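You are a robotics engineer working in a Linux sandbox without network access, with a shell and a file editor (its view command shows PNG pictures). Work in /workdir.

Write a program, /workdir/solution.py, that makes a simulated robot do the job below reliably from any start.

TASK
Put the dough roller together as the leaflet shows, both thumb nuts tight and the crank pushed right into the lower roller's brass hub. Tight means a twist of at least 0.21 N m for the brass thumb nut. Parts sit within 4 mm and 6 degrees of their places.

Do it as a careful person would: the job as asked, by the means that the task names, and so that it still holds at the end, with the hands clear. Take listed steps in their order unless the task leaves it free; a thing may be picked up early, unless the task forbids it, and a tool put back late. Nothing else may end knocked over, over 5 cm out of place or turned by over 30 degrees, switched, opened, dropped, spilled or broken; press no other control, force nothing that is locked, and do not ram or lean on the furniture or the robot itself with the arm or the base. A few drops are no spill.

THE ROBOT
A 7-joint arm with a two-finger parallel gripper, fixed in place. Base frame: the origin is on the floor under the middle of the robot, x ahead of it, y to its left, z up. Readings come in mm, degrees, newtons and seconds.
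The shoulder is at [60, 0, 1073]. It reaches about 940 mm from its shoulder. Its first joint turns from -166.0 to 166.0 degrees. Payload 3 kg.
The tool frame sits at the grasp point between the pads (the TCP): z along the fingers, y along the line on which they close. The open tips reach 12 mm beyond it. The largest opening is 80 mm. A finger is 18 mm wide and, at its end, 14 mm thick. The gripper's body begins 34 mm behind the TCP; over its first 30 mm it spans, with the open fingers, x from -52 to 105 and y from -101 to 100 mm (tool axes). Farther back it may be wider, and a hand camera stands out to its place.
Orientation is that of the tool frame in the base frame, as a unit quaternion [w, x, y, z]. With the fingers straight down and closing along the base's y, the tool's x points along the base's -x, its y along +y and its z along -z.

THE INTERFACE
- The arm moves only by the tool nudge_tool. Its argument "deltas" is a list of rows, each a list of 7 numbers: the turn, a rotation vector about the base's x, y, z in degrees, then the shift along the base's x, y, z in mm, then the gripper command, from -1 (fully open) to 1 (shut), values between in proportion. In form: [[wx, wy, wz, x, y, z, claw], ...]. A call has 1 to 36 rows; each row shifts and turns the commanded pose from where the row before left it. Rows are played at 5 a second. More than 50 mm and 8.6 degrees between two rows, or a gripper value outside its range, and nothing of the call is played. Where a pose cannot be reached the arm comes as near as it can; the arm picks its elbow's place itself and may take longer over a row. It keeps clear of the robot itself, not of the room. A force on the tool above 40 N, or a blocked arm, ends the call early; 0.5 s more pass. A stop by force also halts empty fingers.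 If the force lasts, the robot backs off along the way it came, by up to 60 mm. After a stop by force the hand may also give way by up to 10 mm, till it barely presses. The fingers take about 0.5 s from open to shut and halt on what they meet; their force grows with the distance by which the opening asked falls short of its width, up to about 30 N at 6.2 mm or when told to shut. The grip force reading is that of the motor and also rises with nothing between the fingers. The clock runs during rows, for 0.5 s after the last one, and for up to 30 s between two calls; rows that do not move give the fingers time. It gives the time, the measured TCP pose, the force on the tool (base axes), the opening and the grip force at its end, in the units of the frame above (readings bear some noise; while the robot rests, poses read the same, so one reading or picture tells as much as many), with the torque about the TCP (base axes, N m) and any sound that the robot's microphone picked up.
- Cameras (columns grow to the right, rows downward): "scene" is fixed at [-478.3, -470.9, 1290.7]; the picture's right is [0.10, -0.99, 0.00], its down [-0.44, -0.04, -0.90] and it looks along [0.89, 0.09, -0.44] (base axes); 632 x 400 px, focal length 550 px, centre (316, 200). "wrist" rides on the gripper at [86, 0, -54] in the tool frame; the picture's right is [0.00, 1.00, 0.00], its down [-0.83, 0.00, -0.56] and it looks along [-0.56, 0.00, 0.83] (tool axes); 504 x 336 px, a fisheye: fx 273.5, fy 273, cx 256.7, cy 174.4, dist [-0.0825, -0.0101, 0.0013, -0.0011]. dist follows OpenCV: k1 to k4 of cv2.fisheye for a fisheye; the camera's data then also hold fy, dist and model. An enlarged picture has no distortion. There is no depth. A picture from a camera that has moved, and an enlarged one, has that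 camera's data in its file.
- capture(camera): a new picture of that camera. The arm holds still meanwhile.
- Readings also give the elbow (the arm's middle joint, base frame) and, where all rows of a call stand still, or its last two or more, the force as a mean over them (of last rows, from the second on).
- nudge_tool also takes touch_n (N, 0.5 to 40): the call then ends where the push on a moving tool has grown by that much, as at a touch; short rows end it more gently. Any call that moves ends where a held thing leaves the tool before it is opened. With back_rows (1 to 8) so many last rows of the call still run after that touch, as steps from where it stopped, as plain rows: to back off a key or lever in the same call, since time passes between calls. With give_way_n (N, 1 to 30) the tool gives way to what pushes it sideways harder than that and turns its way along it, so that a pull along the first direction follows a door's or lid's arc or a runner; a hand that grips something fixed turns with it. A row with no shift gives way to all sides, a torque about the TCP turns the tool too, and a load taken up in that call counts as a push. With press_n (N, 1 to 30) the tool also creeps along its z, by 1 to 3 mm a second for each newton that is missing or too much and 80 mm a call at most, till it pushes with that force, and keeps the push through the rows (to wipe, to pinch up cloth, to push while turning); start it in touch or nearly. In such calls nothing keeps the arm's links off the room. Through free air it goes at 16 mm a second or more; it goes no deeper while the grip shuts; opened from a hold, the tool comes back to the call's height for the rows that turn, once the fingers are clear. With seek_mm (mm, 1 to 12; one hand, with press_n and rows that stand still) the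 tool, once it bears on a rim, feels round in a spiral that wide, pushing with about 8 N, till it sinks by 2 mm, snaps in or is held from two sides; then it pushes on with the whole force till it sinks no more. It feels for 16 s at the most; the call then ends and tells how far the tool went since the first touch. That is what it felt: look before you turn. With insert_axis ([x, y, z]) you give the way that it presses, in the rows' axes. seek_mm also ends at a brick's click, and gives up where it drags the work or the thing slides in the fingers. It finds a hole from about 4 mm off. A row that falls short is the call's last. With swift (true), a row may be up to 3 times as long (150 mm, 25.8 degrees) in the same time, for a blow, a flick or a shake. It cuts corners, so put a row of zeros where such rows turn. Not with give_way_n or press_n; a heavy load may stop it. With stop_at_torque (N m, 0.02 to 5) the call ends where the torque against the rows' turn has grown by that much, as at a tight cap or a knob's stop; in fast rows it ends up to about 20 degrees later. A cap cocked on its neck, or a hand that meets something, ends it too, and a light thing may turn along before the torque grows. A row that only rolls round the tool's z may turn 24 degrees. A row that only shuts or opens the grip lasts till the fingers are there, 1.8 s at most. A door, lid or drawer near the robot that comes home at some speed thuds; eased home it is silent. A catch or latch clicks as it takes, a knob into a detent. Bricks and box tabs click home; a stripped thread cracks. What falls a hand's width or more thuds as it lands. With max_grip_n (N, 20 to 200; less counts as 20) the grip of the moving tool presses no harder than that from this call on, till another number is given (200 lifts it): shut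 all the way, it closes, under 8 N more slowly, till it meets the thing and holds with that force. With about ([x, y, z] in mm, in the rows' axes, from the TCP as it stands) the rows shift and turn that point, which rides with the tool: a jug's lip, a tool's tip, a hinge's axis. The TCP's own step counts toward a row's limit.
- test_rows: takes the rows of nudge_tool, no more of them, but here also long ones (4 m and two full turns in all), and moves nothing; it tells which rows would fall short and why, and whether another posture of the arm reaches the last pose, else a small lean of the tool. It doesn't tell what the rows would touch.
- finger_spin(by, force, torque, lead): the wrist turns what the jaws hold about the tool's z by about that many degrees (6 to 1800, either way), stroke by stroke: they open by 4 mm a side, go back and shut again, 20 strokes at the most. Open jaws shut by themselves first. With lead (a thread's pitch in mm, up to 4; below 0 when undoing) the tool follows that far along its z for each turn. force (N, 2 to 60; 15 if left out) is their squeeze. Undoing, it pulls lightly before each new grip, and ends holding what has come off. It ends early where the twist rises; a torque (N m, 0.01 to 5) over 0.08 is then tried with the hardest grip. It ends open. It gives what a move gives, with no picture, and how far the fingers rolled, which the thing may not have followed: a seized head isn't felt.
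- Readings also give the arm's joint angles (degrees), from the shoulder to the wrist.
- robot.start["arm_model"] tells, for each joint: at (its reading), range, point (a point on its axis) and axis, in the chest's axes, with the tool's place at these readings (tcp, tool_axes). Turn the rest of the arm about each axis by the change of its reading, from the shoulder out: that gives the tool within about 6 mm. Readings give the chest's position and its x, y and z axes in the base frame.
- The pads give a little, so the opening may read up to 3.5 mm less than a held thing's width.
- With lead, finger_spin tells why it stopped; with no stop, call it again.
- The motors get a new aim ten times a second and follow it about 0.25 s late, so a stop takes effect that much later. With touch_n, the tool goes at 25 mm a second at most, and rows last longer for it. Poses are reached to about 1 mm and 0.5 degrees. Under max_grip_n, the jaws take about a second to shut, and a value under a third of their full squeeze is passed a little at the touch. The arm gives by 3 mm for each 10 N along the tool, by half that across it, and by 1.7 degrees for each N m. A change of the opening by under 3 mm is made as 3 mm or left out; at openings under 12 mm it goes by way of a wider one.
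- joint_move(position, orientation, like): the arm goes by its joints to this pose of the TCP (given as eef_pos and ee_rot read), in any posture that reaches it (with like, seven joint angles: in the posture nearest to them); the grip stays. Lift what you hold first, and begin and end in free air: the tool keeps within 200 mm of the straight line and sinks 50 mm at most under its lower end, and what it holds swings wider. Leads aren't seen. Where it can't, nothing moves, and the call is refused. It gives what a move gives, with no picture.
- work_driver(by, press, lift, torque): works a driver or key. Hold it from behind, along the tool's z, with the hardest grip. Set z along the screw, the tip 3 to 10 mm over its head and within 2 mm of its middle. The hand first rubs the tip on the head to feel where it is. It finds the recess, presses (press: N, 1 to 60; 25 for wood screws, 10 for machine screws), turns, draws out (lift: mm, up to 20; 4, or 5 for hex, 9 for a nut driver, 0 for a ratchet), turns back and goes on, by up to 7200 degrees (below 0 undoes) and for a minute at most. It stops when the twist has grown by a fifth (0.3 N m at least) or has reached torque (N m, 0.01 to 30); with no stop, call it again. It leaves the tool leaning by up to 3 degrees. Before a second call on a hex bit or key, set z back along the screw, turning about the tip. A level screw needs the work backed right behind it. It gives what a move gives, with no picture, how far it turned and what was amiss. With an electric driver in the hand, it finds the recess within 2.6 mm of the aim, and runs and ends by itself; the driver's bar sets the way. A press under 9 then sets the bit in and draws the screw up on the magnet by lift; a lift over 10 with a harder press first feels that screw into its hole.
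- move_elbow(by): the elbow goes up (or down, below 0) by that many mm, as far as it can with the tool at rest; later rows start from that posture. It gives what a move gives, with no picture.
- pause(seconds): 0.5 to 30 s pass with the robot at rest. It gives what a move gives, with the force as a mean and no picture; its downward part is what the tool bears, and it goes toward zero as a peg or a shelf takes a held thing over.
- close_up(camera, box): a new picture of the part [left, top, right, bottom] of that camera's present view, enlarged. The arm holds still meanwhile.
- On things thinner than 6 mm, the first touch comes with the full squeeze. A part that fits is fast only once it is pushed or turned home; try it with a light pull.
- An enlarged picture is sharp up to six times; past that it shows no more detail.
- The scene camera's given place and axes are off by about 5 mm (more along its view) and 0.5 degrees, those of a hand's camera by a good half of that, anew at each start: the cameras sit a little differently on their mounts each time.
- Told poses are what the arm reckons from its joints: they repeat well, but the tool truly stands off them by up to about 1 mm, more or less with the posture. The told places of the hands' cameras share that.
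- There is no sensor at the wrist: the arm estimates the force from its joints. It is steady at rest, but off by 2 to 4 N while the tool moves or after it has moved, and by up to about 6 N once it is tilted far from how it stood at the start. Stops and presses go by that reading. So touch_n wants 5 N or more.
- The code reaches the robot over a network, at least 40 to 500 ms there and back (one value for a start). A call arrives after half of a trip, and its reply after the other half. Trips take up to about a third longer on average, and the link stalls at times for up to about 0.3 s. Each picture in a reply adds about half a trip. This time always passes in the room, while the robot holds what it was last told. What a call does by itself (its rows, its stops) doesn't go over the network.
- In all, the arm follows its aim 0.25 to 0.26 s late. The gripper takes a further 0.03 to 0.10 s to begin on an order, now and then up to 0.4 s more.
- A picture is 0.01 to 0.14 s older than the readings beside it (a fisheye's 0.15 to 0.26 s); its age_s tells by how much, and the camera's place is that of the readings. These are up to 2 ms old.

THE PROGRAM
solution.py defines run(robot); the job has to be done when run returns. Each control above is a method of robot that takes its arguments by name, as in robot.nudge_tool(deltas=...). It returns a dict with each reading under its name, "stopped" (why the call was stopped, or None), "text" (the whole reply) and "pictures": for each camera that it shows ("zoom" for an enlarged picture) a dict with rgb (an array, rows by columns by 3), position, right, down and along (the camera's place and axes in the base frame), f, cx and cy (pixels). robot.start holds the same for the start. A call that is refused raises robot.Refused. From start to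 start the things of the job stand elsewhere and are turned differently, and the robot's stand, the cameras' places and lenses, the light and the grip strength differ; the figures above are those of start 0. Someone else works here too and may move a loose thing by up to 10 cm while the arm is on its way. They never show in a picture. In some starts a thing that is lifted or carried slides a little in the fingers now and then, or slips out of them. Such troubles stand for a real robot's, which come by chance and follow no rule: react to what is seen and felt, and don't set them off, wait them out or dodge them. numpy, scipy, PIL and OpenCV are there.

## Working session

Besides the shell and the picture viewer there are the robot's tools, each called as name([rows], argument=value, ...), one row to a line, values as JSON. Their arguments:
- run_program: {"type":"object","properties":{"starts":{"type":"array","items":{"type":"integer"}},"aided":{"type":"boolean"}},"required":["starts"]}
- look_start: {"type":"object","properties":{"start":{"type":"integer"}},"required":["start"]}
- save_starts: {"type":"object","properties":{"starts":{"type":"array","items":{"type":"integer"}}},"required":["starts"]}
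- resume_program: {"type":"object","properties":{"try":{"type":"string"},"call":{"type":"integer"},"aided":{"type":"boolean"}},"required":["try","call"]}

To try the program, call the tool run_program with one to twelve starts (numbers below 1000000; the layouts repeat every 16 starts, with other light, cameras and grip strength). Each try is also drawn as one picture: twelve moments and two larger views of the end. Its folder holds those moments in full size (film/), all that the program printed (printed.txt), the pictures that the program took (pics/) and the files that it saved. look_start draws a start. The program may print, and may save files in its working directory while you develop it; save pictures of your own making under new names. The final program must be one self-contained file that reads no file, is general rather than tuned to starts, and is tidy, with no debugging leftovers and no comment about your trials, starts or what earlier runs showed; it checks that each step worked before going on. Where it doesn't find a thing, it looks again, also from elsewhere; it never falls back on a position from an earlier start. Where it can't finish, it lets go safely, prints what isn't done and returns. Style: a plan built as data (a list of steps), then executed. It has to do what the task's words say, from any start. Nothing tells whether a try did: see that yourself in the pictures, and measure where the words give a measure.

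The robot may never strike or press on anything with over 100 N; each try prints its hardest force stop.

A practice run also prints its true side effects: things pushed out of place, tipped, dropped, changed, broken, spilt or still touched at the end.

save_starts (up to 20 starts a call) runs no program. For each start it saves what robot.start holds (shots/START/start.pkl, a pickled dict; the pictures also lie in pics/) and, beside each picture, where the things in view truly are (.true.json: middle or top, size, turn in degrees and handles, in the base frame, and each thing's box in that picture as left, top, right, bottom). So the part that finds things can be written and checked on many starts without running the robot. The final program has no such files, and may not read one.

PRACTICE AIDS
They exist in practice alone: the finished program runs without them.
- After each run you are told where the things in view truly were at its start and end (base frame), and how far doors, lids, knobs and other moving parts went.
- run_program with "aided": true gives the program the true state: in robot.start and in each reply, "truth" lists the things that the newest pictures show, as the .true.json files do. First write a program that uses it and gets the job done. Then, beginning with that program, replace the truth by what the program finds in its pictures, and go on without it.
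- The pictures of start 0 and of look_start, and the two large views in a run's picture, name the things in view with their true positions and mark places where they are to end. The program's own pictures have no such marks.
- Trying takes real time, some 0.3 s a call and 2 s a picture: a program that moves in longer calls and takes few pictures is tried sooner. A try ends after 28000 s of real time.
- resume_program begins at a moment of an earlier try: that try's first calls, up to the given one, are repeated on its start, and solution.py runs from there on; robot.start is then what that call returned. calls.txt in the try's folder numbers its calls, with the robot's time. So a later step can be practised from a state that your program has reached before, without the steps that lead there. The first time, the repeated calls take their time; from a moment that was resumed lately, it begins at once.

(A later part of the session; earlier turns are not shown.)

```bash
cd /workdir && ls && wc -l src/*.py && cat build.sh && cat src/10_shapes.py
```

```text
build.sh
dev
pics
runs
shots
solution.py
src
src_bak1
src_bak2
src_bak3
src_bak4
src_bak5
src_bak6
src_bak7
start0
tools
    87 src/00_base.py
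   221 src/10_shapes.py
   211 src/20_vision.py
   168 src/30_arm.py
   134 src/35_survey.py
   440 src/40_world.py
    50 src/60_plan.py
   686 src/70_job.py
    11 src/80_run.py
  2008 total
#!/bin/bash
# usage: build.sh [experiment files]
cd /workdir; cat src/*.py "$@" > solution.py; python -c "import ast;ast.parse(open('/workdir/solution.py').read())"; wc -l solution.py

# ---------------------------------------------------------------- shapes


def box(xs, ys, zs):
    return np.array([(x, y, z) for x in xs for y in ys for z in zs], float)


def ring(axis, middle, radius, height, sides=48):
    angles = np.arange(sides) * 2 * np.pi / sides
    flat = np.array(middle) + radius * np.c_[np.cos(angles), np.sin(angles)]
    return np.insert(flat, axis, height, axis=1)


def rod(axis, middle, radius, ends, sides=48):
    return np.vstack([ring(axis, middle, radius, end, sides) for end in ends])


def outline(half_x, half_y, radius, z):
    """A level rectangle with rounded corners."""
    angles = np.radians([90 * corner + part for corner in range(4) for part in np.linspace(0, 90, 5)])
    signs = np.repeat([(1, 1), (-1, 1), (-1, -1), (1, -1)], 5, axis=0)
    flat = signs * (half_x - radius, half_y - radius) + radius * np.c_[np.cos(angles), np.sin(angles)]
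    return np.insert(flat, 2, z, axis=1)


def slab(half_x, half_y, radius, zs):
    return np.vstack([outline(half_x, half_y, radius, z) for z in zs])


FAR = 30.0                               # more room than this counts as free air


class Shape:
    """A union of convex solids, with points along the edges that a picture can show.

    loops are further edges, each as (corners, normal of the face that they lie in).
    shows picks the points of the solids' edges that are clear enough to be used.
    """

    def __init__(self, solids, spacing=1.0, loops=(), shows=None):
        self.solids = solids
        self.corners = np.vstack(solids)
        hulls = [ConvexHull(solid) for solid in solids]
        planes = [np.unique(hull.equations.round(5), axis=0) for hull in hulls]
        self.normals, self.levels = np.vstack(planes)[:, :3].T, np.vstack(planes)[:, 3]
        self.firsts = np.cumsum([0] + [len(some) for some in planes[:-1]])   # where each solid's planes begin
        self.faces = np.vstack([hull.points[hull.simplices] for hull in hulls])
        edges = []
        for hull in hulls:
            normals = hull.equations[:, :3]
            for face, (corners, neighbours) in enumerate(zip(hull.simplices, hull.neighbors)):
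                for k, other in enumerate(neighbours):
                    if other > face and normals[face] @ normals[other] < 0.9999:
                        edges.append((*hull.points[np.delete(corners, k)], normals[face], normals[other]))
        rows = self._along(edges, spacing)
        points, first, second = rows[:, 0], rows[:, 2], rows[:, 3]
        self.wire = points[np.unique((points / 3).round(), axis=0, return_index=True)[1]]
        self.middle = (self.corners.min(0) + self.corners.max(0)) / 2
        self.radius = np.linalg.norm(self.corners - self.middle, axis=1).max()
        free = (self.distance(points + 0.3 * first - 0.05 * second) > 0.01) \
            & (self.distance(points + 0.3 * second - 0.05 * first) > 0.01)
        rows = rows[free & shows(points)] if shows else rows[free]
        sharp = (rows[:, 2] * rows[:, 3]).sum(1) < 0.75
        for corners, normal in loops:
            more = self._along([(a, b, normal, normal) for a, b in zip(corners, np.roll(corners, 1, 0))], spacing)
            rows, sharp = np.concatenate([rows, more]), np.r_[sharp, np.ones(len(more), bool)]
        self.points, self.tangents, self.first, self.second = rows.transpose(1, 0, 2)
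        self.sharp = sharp

    @staticmethod
    def _along(edges, spacing):
        rows = []
        for a, b, first, second in edges:
            count = max(1, round(np.linalg.norm(b - a) / spacing))
            rows += [(a + (b - a) * (k + 0.5) / count, unit(b - a), first, second) for k in range(count)]
        return np.array(rows)

    def distance(self, points):
        """A lower bound of the points' distance from the shape; below zero inside it."""
        return np.maximum.reduceat(points @ self.normals + self.levels, self.firsts, axis=1).min(1)

    def gap_to(self, other, pose):
        """The room between this shape and another, which stands at the pose in this one's axes."""
        room = FAR
        for one, points in ((self, carry(pose, other.wire)), (other, carry(inverse(pose), self.wire))):
            near = ((points > one.corners.min(0) - FAR) & (points < one.corners.max(0) + FAR)).all(1)
            if near.any():
                room = min(room, one.distance(points[near]).min())
        return room

    def hides(self, points, eye, margin=-0.05):
        """Which points the shape, grown by the margin, hides from the eye."""
        height = points @ self.normals + self.levels - margin
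        slope = eye @ self.normals + self.levels - margin - height + 1e-9
        crossing = -height / slope
        enter = np.maximum.reduceat(np.where(slope < 0, crossing, 0.0), self.firsts, axis=1)
        leave = np.minimum.reduceat(np.where(slope > 0, crossing, 1.0), self.firsts, axis=1)
        return (np.maximum(enter, 0.0) < np.minimum(leave, 1.0)).any(1)

    def facing(self, eye):
        """The indices of the edge points that face the eye, given in the shape's own axes."""
        rays = eye - self.points
        one, other = (np.einsum("ij,ij->i", rays, normals) > 0 for normals in (self.first, self.second))
        return np.flatnonzero((one != other) | (one & other & self.sharp))


BOTH = (1, -1)
SLOT_X = 85.0                            # the uprights' middles, from the frame's middle
STUDS = ((85.0, 26.0), (-85.0, -26.0))
POST_TOP, STUD_TOP = 156.5, 182.0


def frame_shape():
    solids = [slab(112, 75, 10, (0, 22))]
    for s, stud in zip(BOTH, STUDS):
        xs = (77.15 * s, 92.85 * s)
        solids += [box(xs, (-35.8, 35.8), (22, 50)), box(xs, (-55.6, 55.6), (22, 27)),
                   box((-59.7, 59.7), (56.6 * s, 64.4 * s), (22, 27.8)),
                   rod(2, stud, 4, (POST_TOP, STUD_TOP - 0.6), 16)]
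        for t in BOTH:
            solids.append(np.vstack([box(xs, (12.55 * t, 35.8 * t), (50, POST_TOP - 2.7)),
                                     box(xs, (14.4 * t, 35.8 * t), (POST_TOP - 0.1,))]))
    return Shape(solids, 2.0, shows=lambda p: (abs(p[:, 1]) > 56) | (abs(p[:, 0]) > 95) | (p[:, 2] > 32))


def guide(height):
    """The H section that blocks and pads share."""
    return [box((8.6 * s, 12.5 * s), (-15.9, 15.9), (0, height)) for s in BOTH] \
        + [box((-8.6, 8.6), (-11.8, 11.8), (0, height))]


def block_shape():
    ears = [np.vstack([box((-12.5, 12.5), (6.45 * s, 11.95 * s), (32, 45)),
                       box((-12.5, 12.5), (7.9 * s, 11.95 * s), (46.4,))]) for s in BOTH]
    return Shape(guide(32.1) + ears, 0.7)


def roller_shape(hub, shows=None):
    barrel = np.vstack([rod(0, (0, 0), BARREL, (-69.5, 69.5)), rod(0, (0, 0), BARREL - 1, (-70.5, 70.5))])
    solids = [barrel, rod(0, (0, 0), 6, (-100, 100), 24)] + [rod(0, (0, 0), 11.5, (99.5, HUB_END))] * hub
    return Shape(solids, 1.5, shows=shows)


def socket_shape():
    """The hub alone, with the origin in the mouth of its square socket."""
    mouth = np.array([(0.05, 5.1 * a, 5.1 * b) for a, b in ((1, 1), (-1, 1), (-1, -1), (1, -1))])
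    return Shape([rod(0, (0, 0), 11.5, (99.5 - HUB_END, 0))], 0.5, [(mouth, X)])


def pan_shape():
    """Only its rim is looked for: the rounded foot mirrors the table."""
    walls = []
    for s in BOTH:
        walls += [np.vstack([rod(1, (73.4 * s, 19.4), 0.6, (-50, 50), 12), box((72.8 * s, 74 * s), (-50, 50), (0,))]),
                  np.vstack([rod(0, (54.4 * s, 19.4), 0.6, (-69, 69), 12), box((-69, 69), (53.8 * s, 55 * s), (0,))])]
    return Shape([slab(74, 55, 6, (0, 1))] + walls, 2.0,
                 shows=lambda p: (p[:, 2] > 18.8) & ((abs(p[:, 0]) < 68.9) | (abs(p[:, 1]) < 49.9)))


def plate_shape():
    return Shape([slab(97.7, 35.9, 8, (0, 5.9)), box((-38.5, 38.5), (-6.95, 6.95), (5.9, 23.4))], 1.5,
                 [(ring(2, stud, 4.6, 6.0, 24), Z) for stud in STUDS])


def nut_shape(shows):
    return Shape([rod(2, (0, 0), 14.3, (4, 16.8)), rod(2, (0, 0), 9, (0, 4))], 1.0,
                 [(ring(2, (0, 0), 4.3, 16.9, 32), Z), (ring(2, (0, 0), 4.3, -0.1, 32), -Z)], shows)


def crank_shape():
    """The origin is the shank's tip, x runs along the shank and y towards the handle."""
    solids = [box((0, 30), (-4.7, 4.7), (-4.7, 4.7)), box((30, 34.2), (-7.4, 61.4), (-6.8, 6.8)),
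              rod(0, (CRANK_THROW, 0), 8, (34.2, 82.5), 32)]
    return Shape(solids, 0.8)


def cradle_shape():
    solids = [box((-77, 77), (55 * s, 63 * s), (0, 12)) for s in BOTH]
    for s in BOTH:
        xs = (77 * s, 92.5 * s)
        solids.append(box(xs, (-63.5, 63.5), (0, 21.5)))
        solids += [box(xs, (y - 4, y + 4), (21.5, 31)) for y in (-48, -26, 26, 48)]
    return Shape(solids, 3.0)


def leaflet_shape():
    """The origin is the middle of the board's foot; it leans back towards +y."""
    return Shape([np.vstack([box((-210, 210), (0, 193), (0,)), box((-210, 210), (140, 146), (265,))])], 4.0,
                 shows=lambda p: (p[:, 1] < p[:, 2] + 1) & (p[:, 2] < 200))


@lru_cache(maxsize=None)
def fingers_shape(gap):
    solids = []
    for s in BOTH:
        inner = gap / 2
        solids += [box((-9.5, 9.5), (inner * s, (inner + 15) * s), (-10, TIP)),
                   np.vstack([box((-10, 10), ((inner + 7) * s, (inner + 16) * s), (-8,)),
                              box((-11, 11), ((inner + 11) * s, (inner + 27) * s), (-22, -36))])]
    return Shape(solids, 3.0)


def hand_shape():
    body = np.vstack([box((-20, 20), (-102, 102), (-34, -105)), rod(2, (0, 0), 32, (-90, -107), 12)])
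    stalk = np.vstack([box((30,), (-6, 6), (-89, -101)), box((88,), (-6, 6), (-66, -78))])
    return Shape([body, stalk, carry(MOUNT, box((-13, 13), (-13, 13), (-26, 0))),
                  box((-53, -30), (-15, 15), (-44, -85)), box((-25, 25), (-102, 102), (-105, -148)),
                  rod(2, (0, 0), 47, (-105, -290), 12)], 3.0)


MOUNT = np.array([[0, -0.8257, -0.5641, 86], [1, 0, 0, 0], [0, -0.5641, 0.8257, -54], [0, 0, 0, 1]])
TIP = 12.0                               # how far the finger tips reach beyond the TCP
BARREL, HUB_END, CRANK_THROW = 22.5, 125.2, 54.0
FRAME, BLOCK, PAD = frame_shape(), block_shape(), Shape(guide(15.7), 0.7)
DRIVE, PLAIN, CRADLE = roller_shape(True), roller_shape(False), cradle_shape()
DRIVE_ENDS, PLAIN_ENDS = (roller_shape(hub, lambda p: abs(p[:, 0]) > 66) for hub in (True, False))
NUT, NUT_SIDE, NUT_UNDER = (nut_shape(shows) for shows in (lambda p: p[:, 2] > 16, None, lambda p: p[:, 2] < 4.1))
PAN, PLATE = pan_shape(), plate_shape()
CRANK, SOCKET, LEAFLET, HAND = crank_shape(), socket_shape(), leaflet_shape(), hand_shape()
```

```bash
cd /workdir && cat src/00_base.py src/20_vision.py
```

```text
"""Puts the dough roller together in the leaflet's order.

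Lengths are in mm, angles in degrees, forces in N. Poses are 4 x 4 matrices. Every part has an
edge model that is fitted to pictures of the wrist camera: on the table, in the hand and in its seat.
"""
from bisect import bisect_left
from contextlib import contextmanager, suppress
from dataclasses import dataclass, replace
from functools import cached_property, lru_cache
from itertools import chain, product

import cv2
import numpy as np
from scipy.spatial import ConvexHull, KDTree
from scipy.spatial.transform import Rotation

# ---------------------------------------------------------------- poses

X, Y, Z = np.eye(3)


def shift(x=0.0, y=0.0, z=0.0):
    pose = np.eye(4)
    pose[:3, 3] = x, y, z
    return pose


def turn(vector):
    """The turn about a rotation vector in degrees."""
    pose = np.eye(4)
    pose[:3, :3] = cv2.Rodrigues(np.radians(np.asarray(vector, float)))[0]
    return pose


def nudged(six):
    return shift(*six[:3]) @ turn(six[3:])


def inverse(pose):
    return np.linalg.inv(pose)


def carry(pose, points):
    return np.asarray(points, float) @ pose[:3, :3].T + pose[:3, 3]


def turn_vector(pose):
    return Rotation.from_matrix(pose[:3, :3]).as_rotvec(degrees=True)


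def step_between(start, goal):
    """The turn about the base's axes and the shift that lead from one pose to another."""
    return turn_vector(goal @ inverse(start)), goal[:3, 3] - start[:3, 3]


def stepped(pose, angle, offset):
    moved = turn(angle) @ pose
    moved[:3, 3] = pose[:3, 3] + offset
    return moved


def apart(one, other):
    """How far two poses differ: (mm, degrees)."""
    angle, offset = step_between(one, other)
    return np.linalg.norm(offset), np.linalg.norm(angle)


def heading(vector):
    return np.degrees(np.arctan2(vector[1], vector[0]))


def wrapped(angle, middle=0.0, period=360.0):
    return (angle - middle + period / 2) % period - period / 2 + middle


def unit(vectors):
    return vectors / (np.linalg.norm(vectors, axis=-1, keepdims=True) + 1e-12)


def thinned(items, most):
    return items[np.linspace(0, len(items) - 1, min(len(items), most)).astype(int)]


def downward(yaw, pitch=0.0):
    """Fingers down; at yaw 0 the camera is on the -x side, and a pitch raises the camera."""
    return turn(yaw * Z) @ turn(180 * Y) @ turn(pitch * Y)


# ---------------------------------------------------------------- pictures and model fitting


class View:
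    """A picture with its camera. mend is the correction of the camera's told place."""

    def __init__(self, picture, mend):
        self.rgb = np.asarray(picture["rgb"])
        self.size = np.array(self.rgb.shape[1::-1])
        self.told = shift(*picture["position"])
        left, _, right = np.linalg.svd(np.array([picture[axis] for axis in ("right", "down", "along")]).T)
        self.told[:3, :3] = left @ right
        self.mend = mend
        self.focal = np.array([picture["f"], picture.get("fy") or picture["f"]])
        self.middle = np.array([picture["cx"], picture["cy"]])
        self.dist = picture.get("dist")
        self.image = cv2.GaussianBlur(np.sqrt(self.rgb.astype(np.float32) / 255), (0, 0), 1.0)
        self.covers = []                 # (shape, pose) of the hand and what else rides with the camera
        self.tool = self.told @ inverse(MOUNT)
        self.edge_maps = {}

    @property
    def camera(self):
        return self.told @ self.mend

    @property
    def eye(self):
        return self.camera[:3, 3]

    def project(self, points, camera=None):
        local = carry(inverse(self.camera if camera is None else camera), points)
        if self.dist is None:
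            return self.middle + self.focal * local[..., :2] / np.maximum(local[..., 2:], 1.0)
        reach = np.linalg.norm(local[..., :2], axis=-1, keepdims=True) + 1e-9
        angle = np.minimum(np.arctan2(reach, local[..., 2:]), 1.4)
        bent = angle * np.polyval([*self.dist[::-1], 1], angle ** 2)
        return self.middle + self.focal * bent * local[..., :2] / reach

    def inside(self, pixels, border=6):
        return ((pixels > border) & (pixels < self.size - border)).all(-1)

    def scale(self, points):
        """Pixels per mm at these points."""
        return self.focal[0] / np.linalg.norm(points - self.eye, axis=-1)

    def shades(self, points):
        """The brightness at these points."""
        pixels = self.project(points)[None].astype(np.float32)
        return cv2.remap(self.image, pixels, None, cv2.INTER_LINEAR)[0].mean(1)

    def silhouette(self, shape, pose, border):
        """The pixels that a shape covers, with a border of that many round it."""
        mask, share = np.zeros(self.size[::-1], np.uint8), np.arange(6)[:, None] / 6
        rims = shape.faces[:, :, None] * (1 - share) + np.roll(shape.faces, -1, 1)[:, :, None] * share
        for rim in self.project(carry(pose, rims.reshape(-1, 18, 3))).round().astype(np.int32):
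            cv2.fillPoly(mask, [rim], 1)
        return cv2.dilate(mask, cv2.getStructuringElement(cv2.MORPH_ELLIPSE, (2 * border + 1,) * 2)) > 0

    def changes(self, earlier, marks):
        """The pixels that differ from an earlier picture from the same place; marks are points that both show."""
        warp = cv2.findHomography(earlier.project(marks), self.project(marks))[0]
        before = cv2.warpPerspective(earlier.image, warp, self.size.tolist(), borderValue=(np.nan,) * 3)
        patch = np.ones((5, 5))
        excess = np.maximum(self.image - cv2.dilate(before, patch), cv2.erode(before, patch) - self.image)
        changed = (excess.max(2) > 0.035) & np.isfinite(before[..., 0])
        return cv2.morphologyEx(changed.astype(np.uint8), cv2.MORPH_OPEN, patch) > 0

    def edges(self, shape, pose, others=(), most=500):
        """The shape's edge points that this picture shows, and the edges' directions, in its own axes."""
        chosen = shape.facing(carry(inverse(pose), self.eye))
        chosen = thinned(chosen[self.inside(self.project(carry(pose, shape.points[chosen])))], 2 * most)
        for margin, group in ((-0.05, [(shape, pose)]), (1.0, self.covers), (-0.3, others)):
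            for other, place in group:
                back = inverse(place)
                points = carry(back @ pose, shape.points[chosen])
                chosen = chosen[~other.hides(points, carry(back, self.eye), margin)]
        chosen = thinned(chosen, most)
        return shape.points[chosen], shape.tangents[chosen]

    def across(self, points, tangents):
        """Where edge points lie in the picture, and the unit vectors across the edges there."""
        pixels = self.project(points)
        along = unit(self.project(points + 0.05 * tangents) - pixels)
        return pixels, along[..., ::-1] * (-1, 1)

    def nearest_edges(self, pixels, normals, reach):
        """How far along each normal the likeliest edge lies, in pixels, and how clear it is (0 to 1)."""
        offsets = np.arange(-np.ceil(reach) - 1, np.ceil(reach) + 1.1, 0.5)
        profile = 0.0
        for side in (-2, 0, 2):
            at = (pixels + side * normals[:, ::-1] * (1, -1))[:, None] + offsets[:, None] * normals[:, None]
            profile = profile + cv2.remap(self.image, at.astype(np.float32), None, cv2.INTER_LINEAR,
                                          borderMode=cv2.BORDER_REPLICATE) / 3
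        change = np.linalg.norm(profile[:, 2:] - profile[:, :-2], axis=2)
        before, at, after, offsets = change[:, :-2], change[:, 1:-1], change[:, 2:], offsets[2:-2]
        merit = np.where((at > before) & (at >= after), np.sqrt(at) * np.exp(-(offsets / reach) ** 2), 0)
        best = np.arange(len(pixels)), merit.argmax(1)
        bend = np.minimum(before[best] - 2 * at[best] + after[best], -1e-9)
        found = offsets[best[1]] + np.clip(0.25 * (before[best] - after[best]) / bend, -0.5, 0.5)
        return found, np.where(merit[best] > 0, np.clip((at[best] - 0.004) / 0.015, 0, 1), 0)

    def edginess(self, pixels, normals, reach):
        """How clear an edge with each normal lies within reach of each pixel (0 to 255), for many sets of pixels."""
        if reach not in self.edge_maps:
            right, down = (cv2.Sobel(self.image, -1, dx, 1 - dx, scale=1 / 8) for dx in (1, 0))
            change = [np.linalg.norm(right * np.cos(a) + down * np.sin(a), axis=2) for a in np.arange(8) * np.pi / 8]
            disc = cv2.getStructuringElement(cv2.MORPH_ELLIPSE, (2 * reach - 1,) * 2)
            clear = [np.tanh(np.maximum(change[k] - 1.5 * change[k - 4] - 0.002, 0) / 0.015) for k in range(8)]
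            self.edge_maps[reach] = np.array([cv2.GaussianBlur(cv2.dilate((255 * one).astype(np.uint8), disc), (0, 0),
                                                               0.5 * reach) for one in clear])
        way = np.rint(np.arctan2(normals[:, 1], normals[:, 0]) * 8 / np.pi).astype(int) % 8
        columns, rows = (np.clip(pixels[:, k] + 0.5, 0, self.size[k] - 1).astype(np.int32) for k in (0, 1))
        return self.edge_maps[reach].take((way * self.size[1] + rows) * self.size[0] + columns)


@dataclass
class Fit:
    pose: np.ndarray
    support: float                       # the share of the model's edge points that lie on an edge of the picture
    count: int                           # how many edge points were in view


def fit(shape, pose, views, slack, reaches=(3, 2, 1.2, 0.7, 0.5), others=(), pivot=None, mend_slack=None):
    """Moves the pose till the shape's edges lie on those of the pictures.

    slack is the expected error of the pose along and about the pivot's axes (by default its own).
    With mend_slack the cameras' common correction is fitted too.
    """
    pivot = pose if pivot is None else pivot
    slack = np.r_[slack, np.zeros(6) if mend_slack is None else mend_slack]
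    free = np.flatnonzero(slack)
    state, rest, mend = np.zeros(12), inverse(pivot) @ pose, views[0].mend.copy()

    def placed(values):
        return pivot @ nudged(values[:6]) @ rest

    def misses(values):
        here, mended = placed(values), mend @ nudged(values[6:])
        return np.concatenate([((view.project(carry(here, points), view.told @ mended) - seen) * normals).sum(1)
                               for view, points, seen, normals in matches])

    support, count = 0.0, 0
    for reach in reaches:
        matches, weights, grains = [], [], []
        here = placed(state)
        for view in views:
            points, tangents = view.edges(shape, here, others)
            if len(points) > 5:
                pixels, normals = view.across(carry(here, points), tangents @ here[:3, :3].T)
                scale = view.scale(carry(here, points))
                found, clear = view.nearest_edges(pixels, normals, max(2.0, reach * np.median(scale)))
                matches.append((view, points, pixels + found[:, None] * normals, normals / scale[:, None]))
                weights.append(clear)
                grains.append(1 / scale)
        if not matches:
            return Fit(pose, 0.0, 0)
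        weights, grains, miss = np.concatenate(weights), np.concatenate(grains), misses(state)
        slopes = np.array([(misses(state + 0.01 * np.eye(12)[k]) - miss) / 0.01 for k in free]).T
        change, left = np.zeros(len(free)), miss
        width = np.maximum(0.35 * reach, 0.6 * grains)
        for _ in range(8):
            pull = weights / (1 + (left / width) ** 2) / width ** 2 / 12
            change = -np.linalg.solve(slopes.T @ (slopes * pull[:, None]) + np.diag(slack[free] ** -2.0),
                                      slopes.T @ (pull * miss) + state[free] / slack[free] ** 2)
            left = miss + slopes @ change
        state[free] += change
        if mend_slack is not None:
            views[0].mend[:] = mend @ nudged(state[6:])
        support, count = np.mean(weights * (abs(left) < np.maximum(0.4, grains))), len(left)
    return Fit(placed(state), support, count)


def lattice(spans, step):
    """All points of a grid round zero that reaches as far as the spans."""
    axes = [step * np.arange(-(span // step), span // step + 1) for span in spans]
    return np.array(np.meshgrid(*axes)).reshape(len(axes), -1).T


def locate(shape, pose, views, spans, others=(), pivot=None, step=1.0, tries=3):
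    """Finds a shape that may be off its pose by the spans, along and about the pivot's axes.

    The default pivot is the shape's middle with the base's axes. The likeliest poses of a grid are fitted.
    """
    pivot = shift(*carry(pose, shape.middle)) if pivot is None else pivot
    spans, rest = np.array(spans, float), inverse(pivot) @ pose
    offsets = lattice(spans[:3], step) @ pivot[:3, :3].T
    guesses = []
    for angles in lattice(spans[3:], np.degrees(2 * step / shape.radius)):
        turned = pivot @ turn(angles * Z) @ turn(angles * (X + Y)) @ rest
        scores = []
        for view in views:
            points, tangents = view.edges(shape, turned, others, most=150)
            if len(points) > 5:
                points = carry(turned, points)
                pixels, normals = view.across(points, tangents @ turned[:3, :3].T)
                slopes = (view.project(points + np.eye(3)[:, None]) - pixels).transpose(0, 2, 1).reshape(3, -1)
                shifted = (offsets @ slopes).reshape(len(offsets), 2, -1) + pixels.T
                reach = max(1, round(0.6 * step * view.scale(pivot[:3, 3])))
                scores.append(view.edginess(shifted, normals, reach))
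        if scores:
            scores = np.hstack(scores).mean(1)
            guesses += [(scores[k], shift(*offsets[k]) @ turned) for k in np.argsort(-scores)[:12]]
    starts = []
    for _, guess in sorted(guesses, key=lambda one: -one[0]):
        corners = carry(guess, shape.corners)
        if len(starts) < tries and all(abs(corners - carry(one, shape.corners)).max() > 2.5 * step for one in starts):
            starts.append(guess)
    reaches = [reach for reach in (6, 4, 2.5, 1.6, 1.0, 0.7, 0.5, 0.5) if reach < 2 * step]
    fits = [fit(shape, start, views, np.minimum(spans / 2, 5), reaches, others, pivot) for start in starts]
    return max(fits, key=lambda one: one.support, default=Fit(pose, 0.0, 0))
```

```bash
cd /workdir && cat src/30_arm.py src/35_survey.py
```

```text
# ---------------------------------------------------------------- the arm and its camera

OPEN = 80.0
ARM_RADIUS, REACH = 52.0, 980.0


def lean(tool):
    """The angle between the fingers and straight down."""
    return np.degrees(np.arctan2(np.hypot(*tool[:2, 2]), -tool[2, 2]))


def attitude(tool):
    """Splits a tool's orientation into its yaw and its tilt (a level rotation vector)."""
    tilt = lean(tool) * unit(np.cross(-Z, tool[:3, 2]))
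    return heading(-(turn(-tilt) @ tool)[:3, 0]), tilt


class Arm:
    def __init__(self, robot):
        self.robot = robot
        self.claw = -1.0
        self.mend = np.eye(4)
        self.lens = View(robot.start["pictures"]["wrist"], self.mend)
        self.note(robot.start)
        model = robot.start["arm_model"]
        self.home, self.home_pose, self.limits = np.array(model["at"]), self.pose, np.array(model["range"])
        self.pivots = np.array(model["point"]) + robot.start["chest position"]
        self.axes = unit(np.array(model["axis"]))
        self.shoulder = self.pivots[0]

    def note(self, reply, meant=None):
        """Takes in a reply. aim follows the commanded pose, drawn a little towards the measured one."""
        self.reply = reply
        w, x, y, z = reply["ee_rot"]
        self.pose = shift(*reply["eef_pos"])
        self.pose[:3, :3] = Rotation.from_quat([x, y, z, w]).as_matrix()
        self.gap = reply["finger_gap"]
        self.swivel = abs(reply["joint angles"][2])      # how far the elbow has drifted aside
        self.aim = self.pose
        if meant is not None and not reply["stopped"]:
            angle, offset = step_between(meant, self.pose)
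            if np.linalg.norm(offset) < 1.5 and np.linalg.norm(angle) < 0.7:
                self.aim = stepped(meant, 0.25 * angle, 0.25 * offset)
        return reply

    def rows(self, start, goals, mm=45.0, degrees=8.0):
        rows = []
        for goal in goals:
            angle, offset = step_between(start, goal)
            count = int(max(1, np.ceil(np.linalg.norm(offset) / mm), np.ceil(np.linalg.norm(angle) / degrees)))
            rows += [[*map(float, np.r_[angle, offset] / count), self.claw]] * count
            start = goal
        return rows

    def play(self, rows, **options):
        """Plays rows in as many calls as it takes; tells why they were stopped, if they were."""
        for first in range(0, len(rows), 36):
            part, meant = rows[first:first + 36], self.aim
            for row in part:
                meant = stepped(meant, row[:3], row[3:6])
            if stopped := self.note(self.robot.nudge_tool(deltas=part, **options), meant)["stopped"]:
                return stopped
        return None

    def still(self, count=1):
        return [[0.0] * 6 + [self.claw]] * count

    def go(self, *goals, mm=45.0, degrees=8.0, **options):
        return self.play(self.rows(self.aim, goals, mm, degrees), **options)

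    def settle(self, goal, mm=0.3, axes=(X, Y), tries=4):
        """In free air: goes to the goal, then shifts on till the measured place is right along these axes."""
        self.go(goal)
        if apart(self.pose, goal)[1] > 0.6:
            self.go(goal)
        for _ in range(tries):
            miss = np.array(axes) @ (goal[:3, 3] - self.pose[:3, 3])
            if not mm < np.linalg.norm(miss) < 3:
                break
            self.go(shift(*(0.8 * miss @ np.array(axes))) @ self.aim)

    def open_to(self, width):
        self.claw = float(np.clip(1 - 2 * width / OPEN, -1, 1))
        self.play(self.still(2))

    def polar(self, pose):
        """Radius, bearing and height of the TCP, the yaw that the wrist can take there, and the tilt."""
        offset = pose[:3, 3] - self.shoulder
        bearing = heading(offset)
        yaw, tilt = attitude(pose)
        return np.array([np.hypot(*offset[:2]), bearing, pose[2, 3], wrapped(yaw - bearing, 45), *tilt[:2]])

    def arc(self, start, goal):
        """Poses that lead round the shoulder from start to goal, turning the wrist the way that it can."""
        a, b = self.polar(start), self.polar(goal)
        length = np.linalg.norm((b - a)[:3] * (1, np.radians(max(a[0], b[0])), 1))
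        angle = abs(b[1] + b[3] - a[1] - a[3]) + np.linalg.norm(b[4:] - a[4:])
        poses = []
        for radius, bearing, z, yaw, *tilt in np.linspace(a, b, int(max(length / 44, angle / 7.9)) + 2)[1:]:
            x, y, _ = self.shoulder + carry(turn(bearing * Z), radius * X)
            poses.append(shift(x, y, z) @ turn([*tilt, 0]) @ downward(bearing + yaw))
        return poses

    def links(self, angles):
        """The joints' points and axes, and the tool's pose, at these joint angles."""
        moved, pivots, axes = np.eye(4), [], []
        for pivot, axis, change in zip(self.pivots, self.axes, angles - self.home):
            pivots.append(carry(moved, pivot))
            axes.append(moved[:3, :3] @ axis)
            joint = turn(change * axis)
            joint[:3, 3] = pivot - joint[:3, :3] @ pivot
            moved = moved @ joint
        return np.array(pivots), np.array(axes), moved @ self.home_pose

    def solve(self, goal):
        """The joint angles, with the elbow up, that come nearest to a pose."""
        _, bearing, _, yaw, _, _ = self.polar(goal)
        angles, ease = np.array([bearing, 20, 0, 125, 0, 40, -yaw]), np.array([1, 1, 0.3, 1, 0.6, 1, 1])
        for _ in range(12):
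            pivots, axes, pose = self.links(angles)
            angle, offset = step_between(pose, goal)
            miss = np.r_[offset / 8, angle]
            if np.linalg.norm(miss) < 0.1:
                break
            slopes = np.hstack([np.radians(np.cross(axes, pose[:3, 3] - pivots)) / 8, axes]).T * ease
            change = ease * (slopes.T @ np.linalg.solve(slopes @ slopes.T + 1e-3 * np.eye(6), miss))
            angles = angles + change * min(1, 25 / abs(change).max())
        return angles

    def posture(self, goal):
        """The degrees that the joints have to spare at a pose (below zero if it is out of reach),
        and the middles of balls that hold the wrist and the forearm."""
        angles = self.solve(goal)
        pivots, axes, pose = self.links(angles)
        spare = min((angles - self.limits[:, 0]).min(), (self.limits[:, 1] - angles).min(), angles[3] - 40,
                    100 - abs(angles[4]), max(angles[5], 8))
        middles = [pivots[5] + along * (pivots[3] - pivots[5]) + aside * axes[5]
                   for along in (0, 0.15, 0.3, 0.5) for aside in (-80, -40, 0, 40, 80)]
        return spare if np.less(apart(pose, goal), (2.4, 0.3)).all() else -1.0, np.array(middles)

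    def centre_elbow(self):
        """In free air: takes up the posture with the elbow up at the present pose."""
        self.note(self.robot.joint_move(position=self.reply["eef_pos"], orientation=self.reply["ee_rot"],
                                        like=self.solve(self.pose).tolist()))

    def look(self, points=None, border=5.0):
        """A wrist picture: the whole view, or an enlarged one that holds these points and a border round them."""
        if points is None:
            picture = self.robot.capture(camera="wrist")["pictures"]["wrist"]
        else:
            points = np.vstack([points + border * way for way in (X, -X, Y, -Y, Z, -Z)])
            pixels = self.lens.project(points, self.pose @ MOUNT @ self.mend)
            low = np.clip(pixels.min(0) - 4, 0, self.lens.size - 24)
            high = np.clip(pixels.max(0) + 4, low + 24, self.lens.size)
            reply = self.robot.close_up(camera="wrist", box=[int(v) for v in (*low, *high)])
            picture = reply["pictures"]["zoom"]
        view = View(picture, self.mend)
        view.covers = [(fingers_shape(round(self.gap)), view.tool)]
        return view


def aimed(target, yaw, pitch, distance):
    """The tool pose whose camera looks straight at the target from that far."""
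    camera = downward(yaw, pitch) @ MOUNT
    camera[:3, 3] = target - distance * camera[:3, 2]
    return camera @ inverse(MOUNT)



# ---------------------------------------------------------------- finding things by their colours

TABLE, WOOD, GREEN, PALE, BRASS, BLACK, RED, TAKEN = range(8)
# log(red / green), log(green / blue) and log(brightness) as against the table's, then their spreads
TINTS = np.array([(0, 0, 0, 0.07, 0.05, 0.4), (-0.19, 0.28, 0.15, 0.08, 0.09, 0.4), (-0.82, 0.04, -0.2, 0.16, 0.1, 0.4),
                  (-0.37, -0.04, 0.35, 0.08, 0.06, 0.28), (-0.12, 0.85, -0.1, 0.15, 0.22, 0.5),
                  (-0.38, -0.11, -0.48, 0.09, 0.05, 0.22), (0.42, 0, 0, 0.12, 0.07, 0.4)], np.float32)
TABLE_TINT = (0.45, 0.15)
SMALL = 35.0                             # the colours of a thing with a smaller radius don't tell how it is turned


def colours_of(rgb):
    """For each pixel, how likely each of the colours is."""
    red, green, blue = np.log(cv2.GaussianBlur(rgb.astype(np.float32), (0, 0), 0.8) + 6).transpose(2, 0, 1)
    tints = np.dstack([red - green, green - blue, (red + green + blue) / 3])
    table = np.array([*TABLE_TINT, 4.6])
    for window in (0.14, 0.1, 0.07, 0.05):
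        chosen = tints[(abs(tints[..., :2] - table[:2]) < window).all(2)]
        table = np.median(chosen, axis=0) if len(chosen) > 1500 else table
    misfit = ((((tints - table)[:, :, None] - TINTS[:, :3]) / TINTS[:, 3:]) ** 2).sum(3)
    odds = (1 + misfit / 6) ** -5
    odds = np.dstack([odds, np.full(red.shape, 1e-3)])
    return (odds / odds.sum(2, keepdims=True)).astype(np.float32)


def carved(cells, views, masks, others):
    """The cells that lie on the masks of all views that show them. Where a mask is not a number, it tells nothing."""
    shown = np.full((len(views), len(cells)), np.nan)
    for row, view, mask in zip(shown, views, masks):
        pixels = view.project(cells)
        columns, rows = pixels[view.inside(pixels)].round().astype(int).T
        row[view.inside(pixels)] = cv2.GaussianBlur(mask, (0, 0), 2)[rows, columns]
    likely = np.nansum(shown, 0) > 1.2
    cells, shown = cells[likely], shown[:, likely]
    for (row, view), (shape, pose) in product(zip(shown, views), others):
        row[shape.hides(carry(inverse(pose), cells), carry(inverse(pose), view.eye))] = np.nan
    return cells[np.nansum(shown, 0) > 0.5 * np.isfinite(shown).sum(0) + 0.35]


def lumps(points, radius):
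    """The middles of the two largest heaps of points."""
    middles = []
    while len(points) > 5 and len(middles) < 2:
        middles.append(points[max(KDTree(points).query_ball_point(thinned(points, 200), radius), key=len)].mean(0))
        points = points[np.linalg.norm(points - middles[-1], axis=1) > 1.5 * radius]
    return middles


def places_within(corners, step, margin=0.0):
    """The points of a level grid that lie inside a convex outline."""
    places = lattice(np.ptp(corners, axis=0) / 2, step) + (corners.min(0) + corners.max(0)) / 2
    sides = ConvexHull(corners).equations
    return places[(places @ sides[:, :2].T + sides[:, 2]).max(1) < -margin]


class Survey:
    """Pictures of the table, in which one thing after another is found and then blanked out."""

    def __init__(self, views, table, shoulder):
        self.views, self.table = views, table
        self.colours = [colours_of(view.rgb) for view in views]
        for view, colours in zip(views, self.colours):
            rows, columns = np.indices(colours.shape[:2])
            if view.dist is not None:
                rim = np.hypot(columns - view.middle[0], rows - view.middle[1]) > 0.93 * view.focal[0]
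                colours[rim | (rows > 0.88 * len(rows))] = 0
            colours[view.silhouette(*view.covers[0], 8)] = 0
            colours[[0, -1]] = colours[:, [0, -1]] = 0
        cells = lattice((1000, 1000), 10) + shoulder[:2]
        mask = self.share(self.at_height(cells)[:, None], [TABLE]).reshape(201, 201) > 0.6
        _, labels, sizes, _ = cv2.connectedComponentsWithStats(cv2.erode(mask.astype(np.uint8), None))
        top = cells[labels.ravel() == 1 + sizes[1:, -1].argmax()] if mask.sum() > 400 else cells
        self.ground, self.shoulder = top[ConvexHull(top).vertices], shoulder

    def at_height(self, places):
        return np.insert(places, 2, self.table, axis=-1)

    def share(self, points, colours):
        """For each set of points, the share that the pictures show in one of these colours. Near views count more."""
        found, seen = 0.0, 0.0
        for view, shown in zip(self.views, self.colours):
            columns, rows = np.moveaxis(np.clip(view.project(points) + 0.5, 0, view.size - 1).astype(int), -1, 0)
            mean = shown[rows, columns].mean(1) * view.scale(points.mean(1))[:, None] ** 3
            found, seen = found + mean[:, colours].sum(1), seen + mean.sum(1)
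        return found / (seen + 0.03)

    def blank(self, thing):
        """Takes a found thing out of the pictures."""
        others = ~np.isin(range(8), thing.kind.colours) & (TABLE not in thing.kind.colours)
        for view, shown in zip(self.views, self.colours):
            covered = view.silhouette(thing.shape, thing.pose, 2)
            kept = shown * others
            # Another colour only counts as something else in front of the thing where it fills a patch.
            patch = cv2.morphologyEx(kept.sum(2), cv2.MORPH_OPEN, np.ones((7, 7))) > 0.6
            shown[covered & ~patch] = 0.3 * shown[covered & ~patch].sum(1, keepdims=True) * np.eye(8)[TAKEN]

    def guesses(self, kind, rest):
        """Up to three poses, in this rest, at which a kind's colours match, as (score, pose), the best first."""
        colours, shape = kind.colours, kind.shape
        middle = carry(rest, kind.looks[0][1]).mean(0)
        rest, step = shift(*(-middle * (1, 1, 0))) @ rest, np.clip(shape.radius / 12, 4, 10)
        main = carry(rest, kind.looks[0][1])
        footprint, ways = carry(rest, shape.corners), ring(2, (0, 0), 1, 0, 8)
        footprint[:, 2] = footprint[:, 2].min()
        rim = footprint[(footprint @ ways.T).argmax(0)] + 8 * ways
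        rim = np.vstack([rim, (rim + np.roll(rim, 1, 0)) / 2])
        places = self.at_height(places_within(self.ground, step, -20 if kind.grasps else shape.radius / 3 - 10))
        places = places[np.linalg.norm(places - self.shoulder, axis=1) < REACH + shape.radius]
        showing = places[self.share(places[:, None] + middle[2] * Z, colours[:1]) > 0.25]
        hollow = np.linalg.norm(main[:, :2], axis=1).min()
        places = places[KDTree(showing).query(places, distance_upper_bound=hollow + 1)[0] < np.inf]
        yaws = np.arange(0, 360, np.degrees(2 * step / shape.radius)) if shape.radius > SMALL else (0, 45)
        rows = [np.zeros((0, 5))]
        for yaw in yaws if len(places) else ():
            turned = turn(yaw * Z)
            rough = self.share(places[:, None] + carry(turned, thinned(main, 6)), colours[:1])
            chosen = places[np.argsort(-rough)[:400]]
            if TABLE in colours:
                rough *= self.share(places[:, None] + carry(turned @ rest, kind.looks[-1][1][::3]), [TABLE])
                chosen = places[np.argsort(-rough)[:100]]
            inside = [self.share(chosen[:, None] + carry(turned @ rest, points), [colour])
                      for colour, points in kind.looks]
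            outside = self.share(chosen[:, None] + carry(turned, rim), colours[:1]) * (TABLE not in colours)
            scores = np.prod(inside, axis=0) ** (1 / len(inside)) * (1 - 0.8 * outside)
            rows.append(np.c_[scores, np.full(len(chosen), yaw), chosen][scores > 0.35])
        rows, found = np.vstack(rows), []
        while len(rows) and len(found) < 3:
            score, yaw, *place = rows[rows[:, 0].argmax()]
            found.append((score, shift(*place) @ turn(yaw * Z) @ rest))
            rows = rows[np.linalg.norm(rows[:, 2:] - place, axis=1) > 15 + shape.radius / 4]
        return found
```

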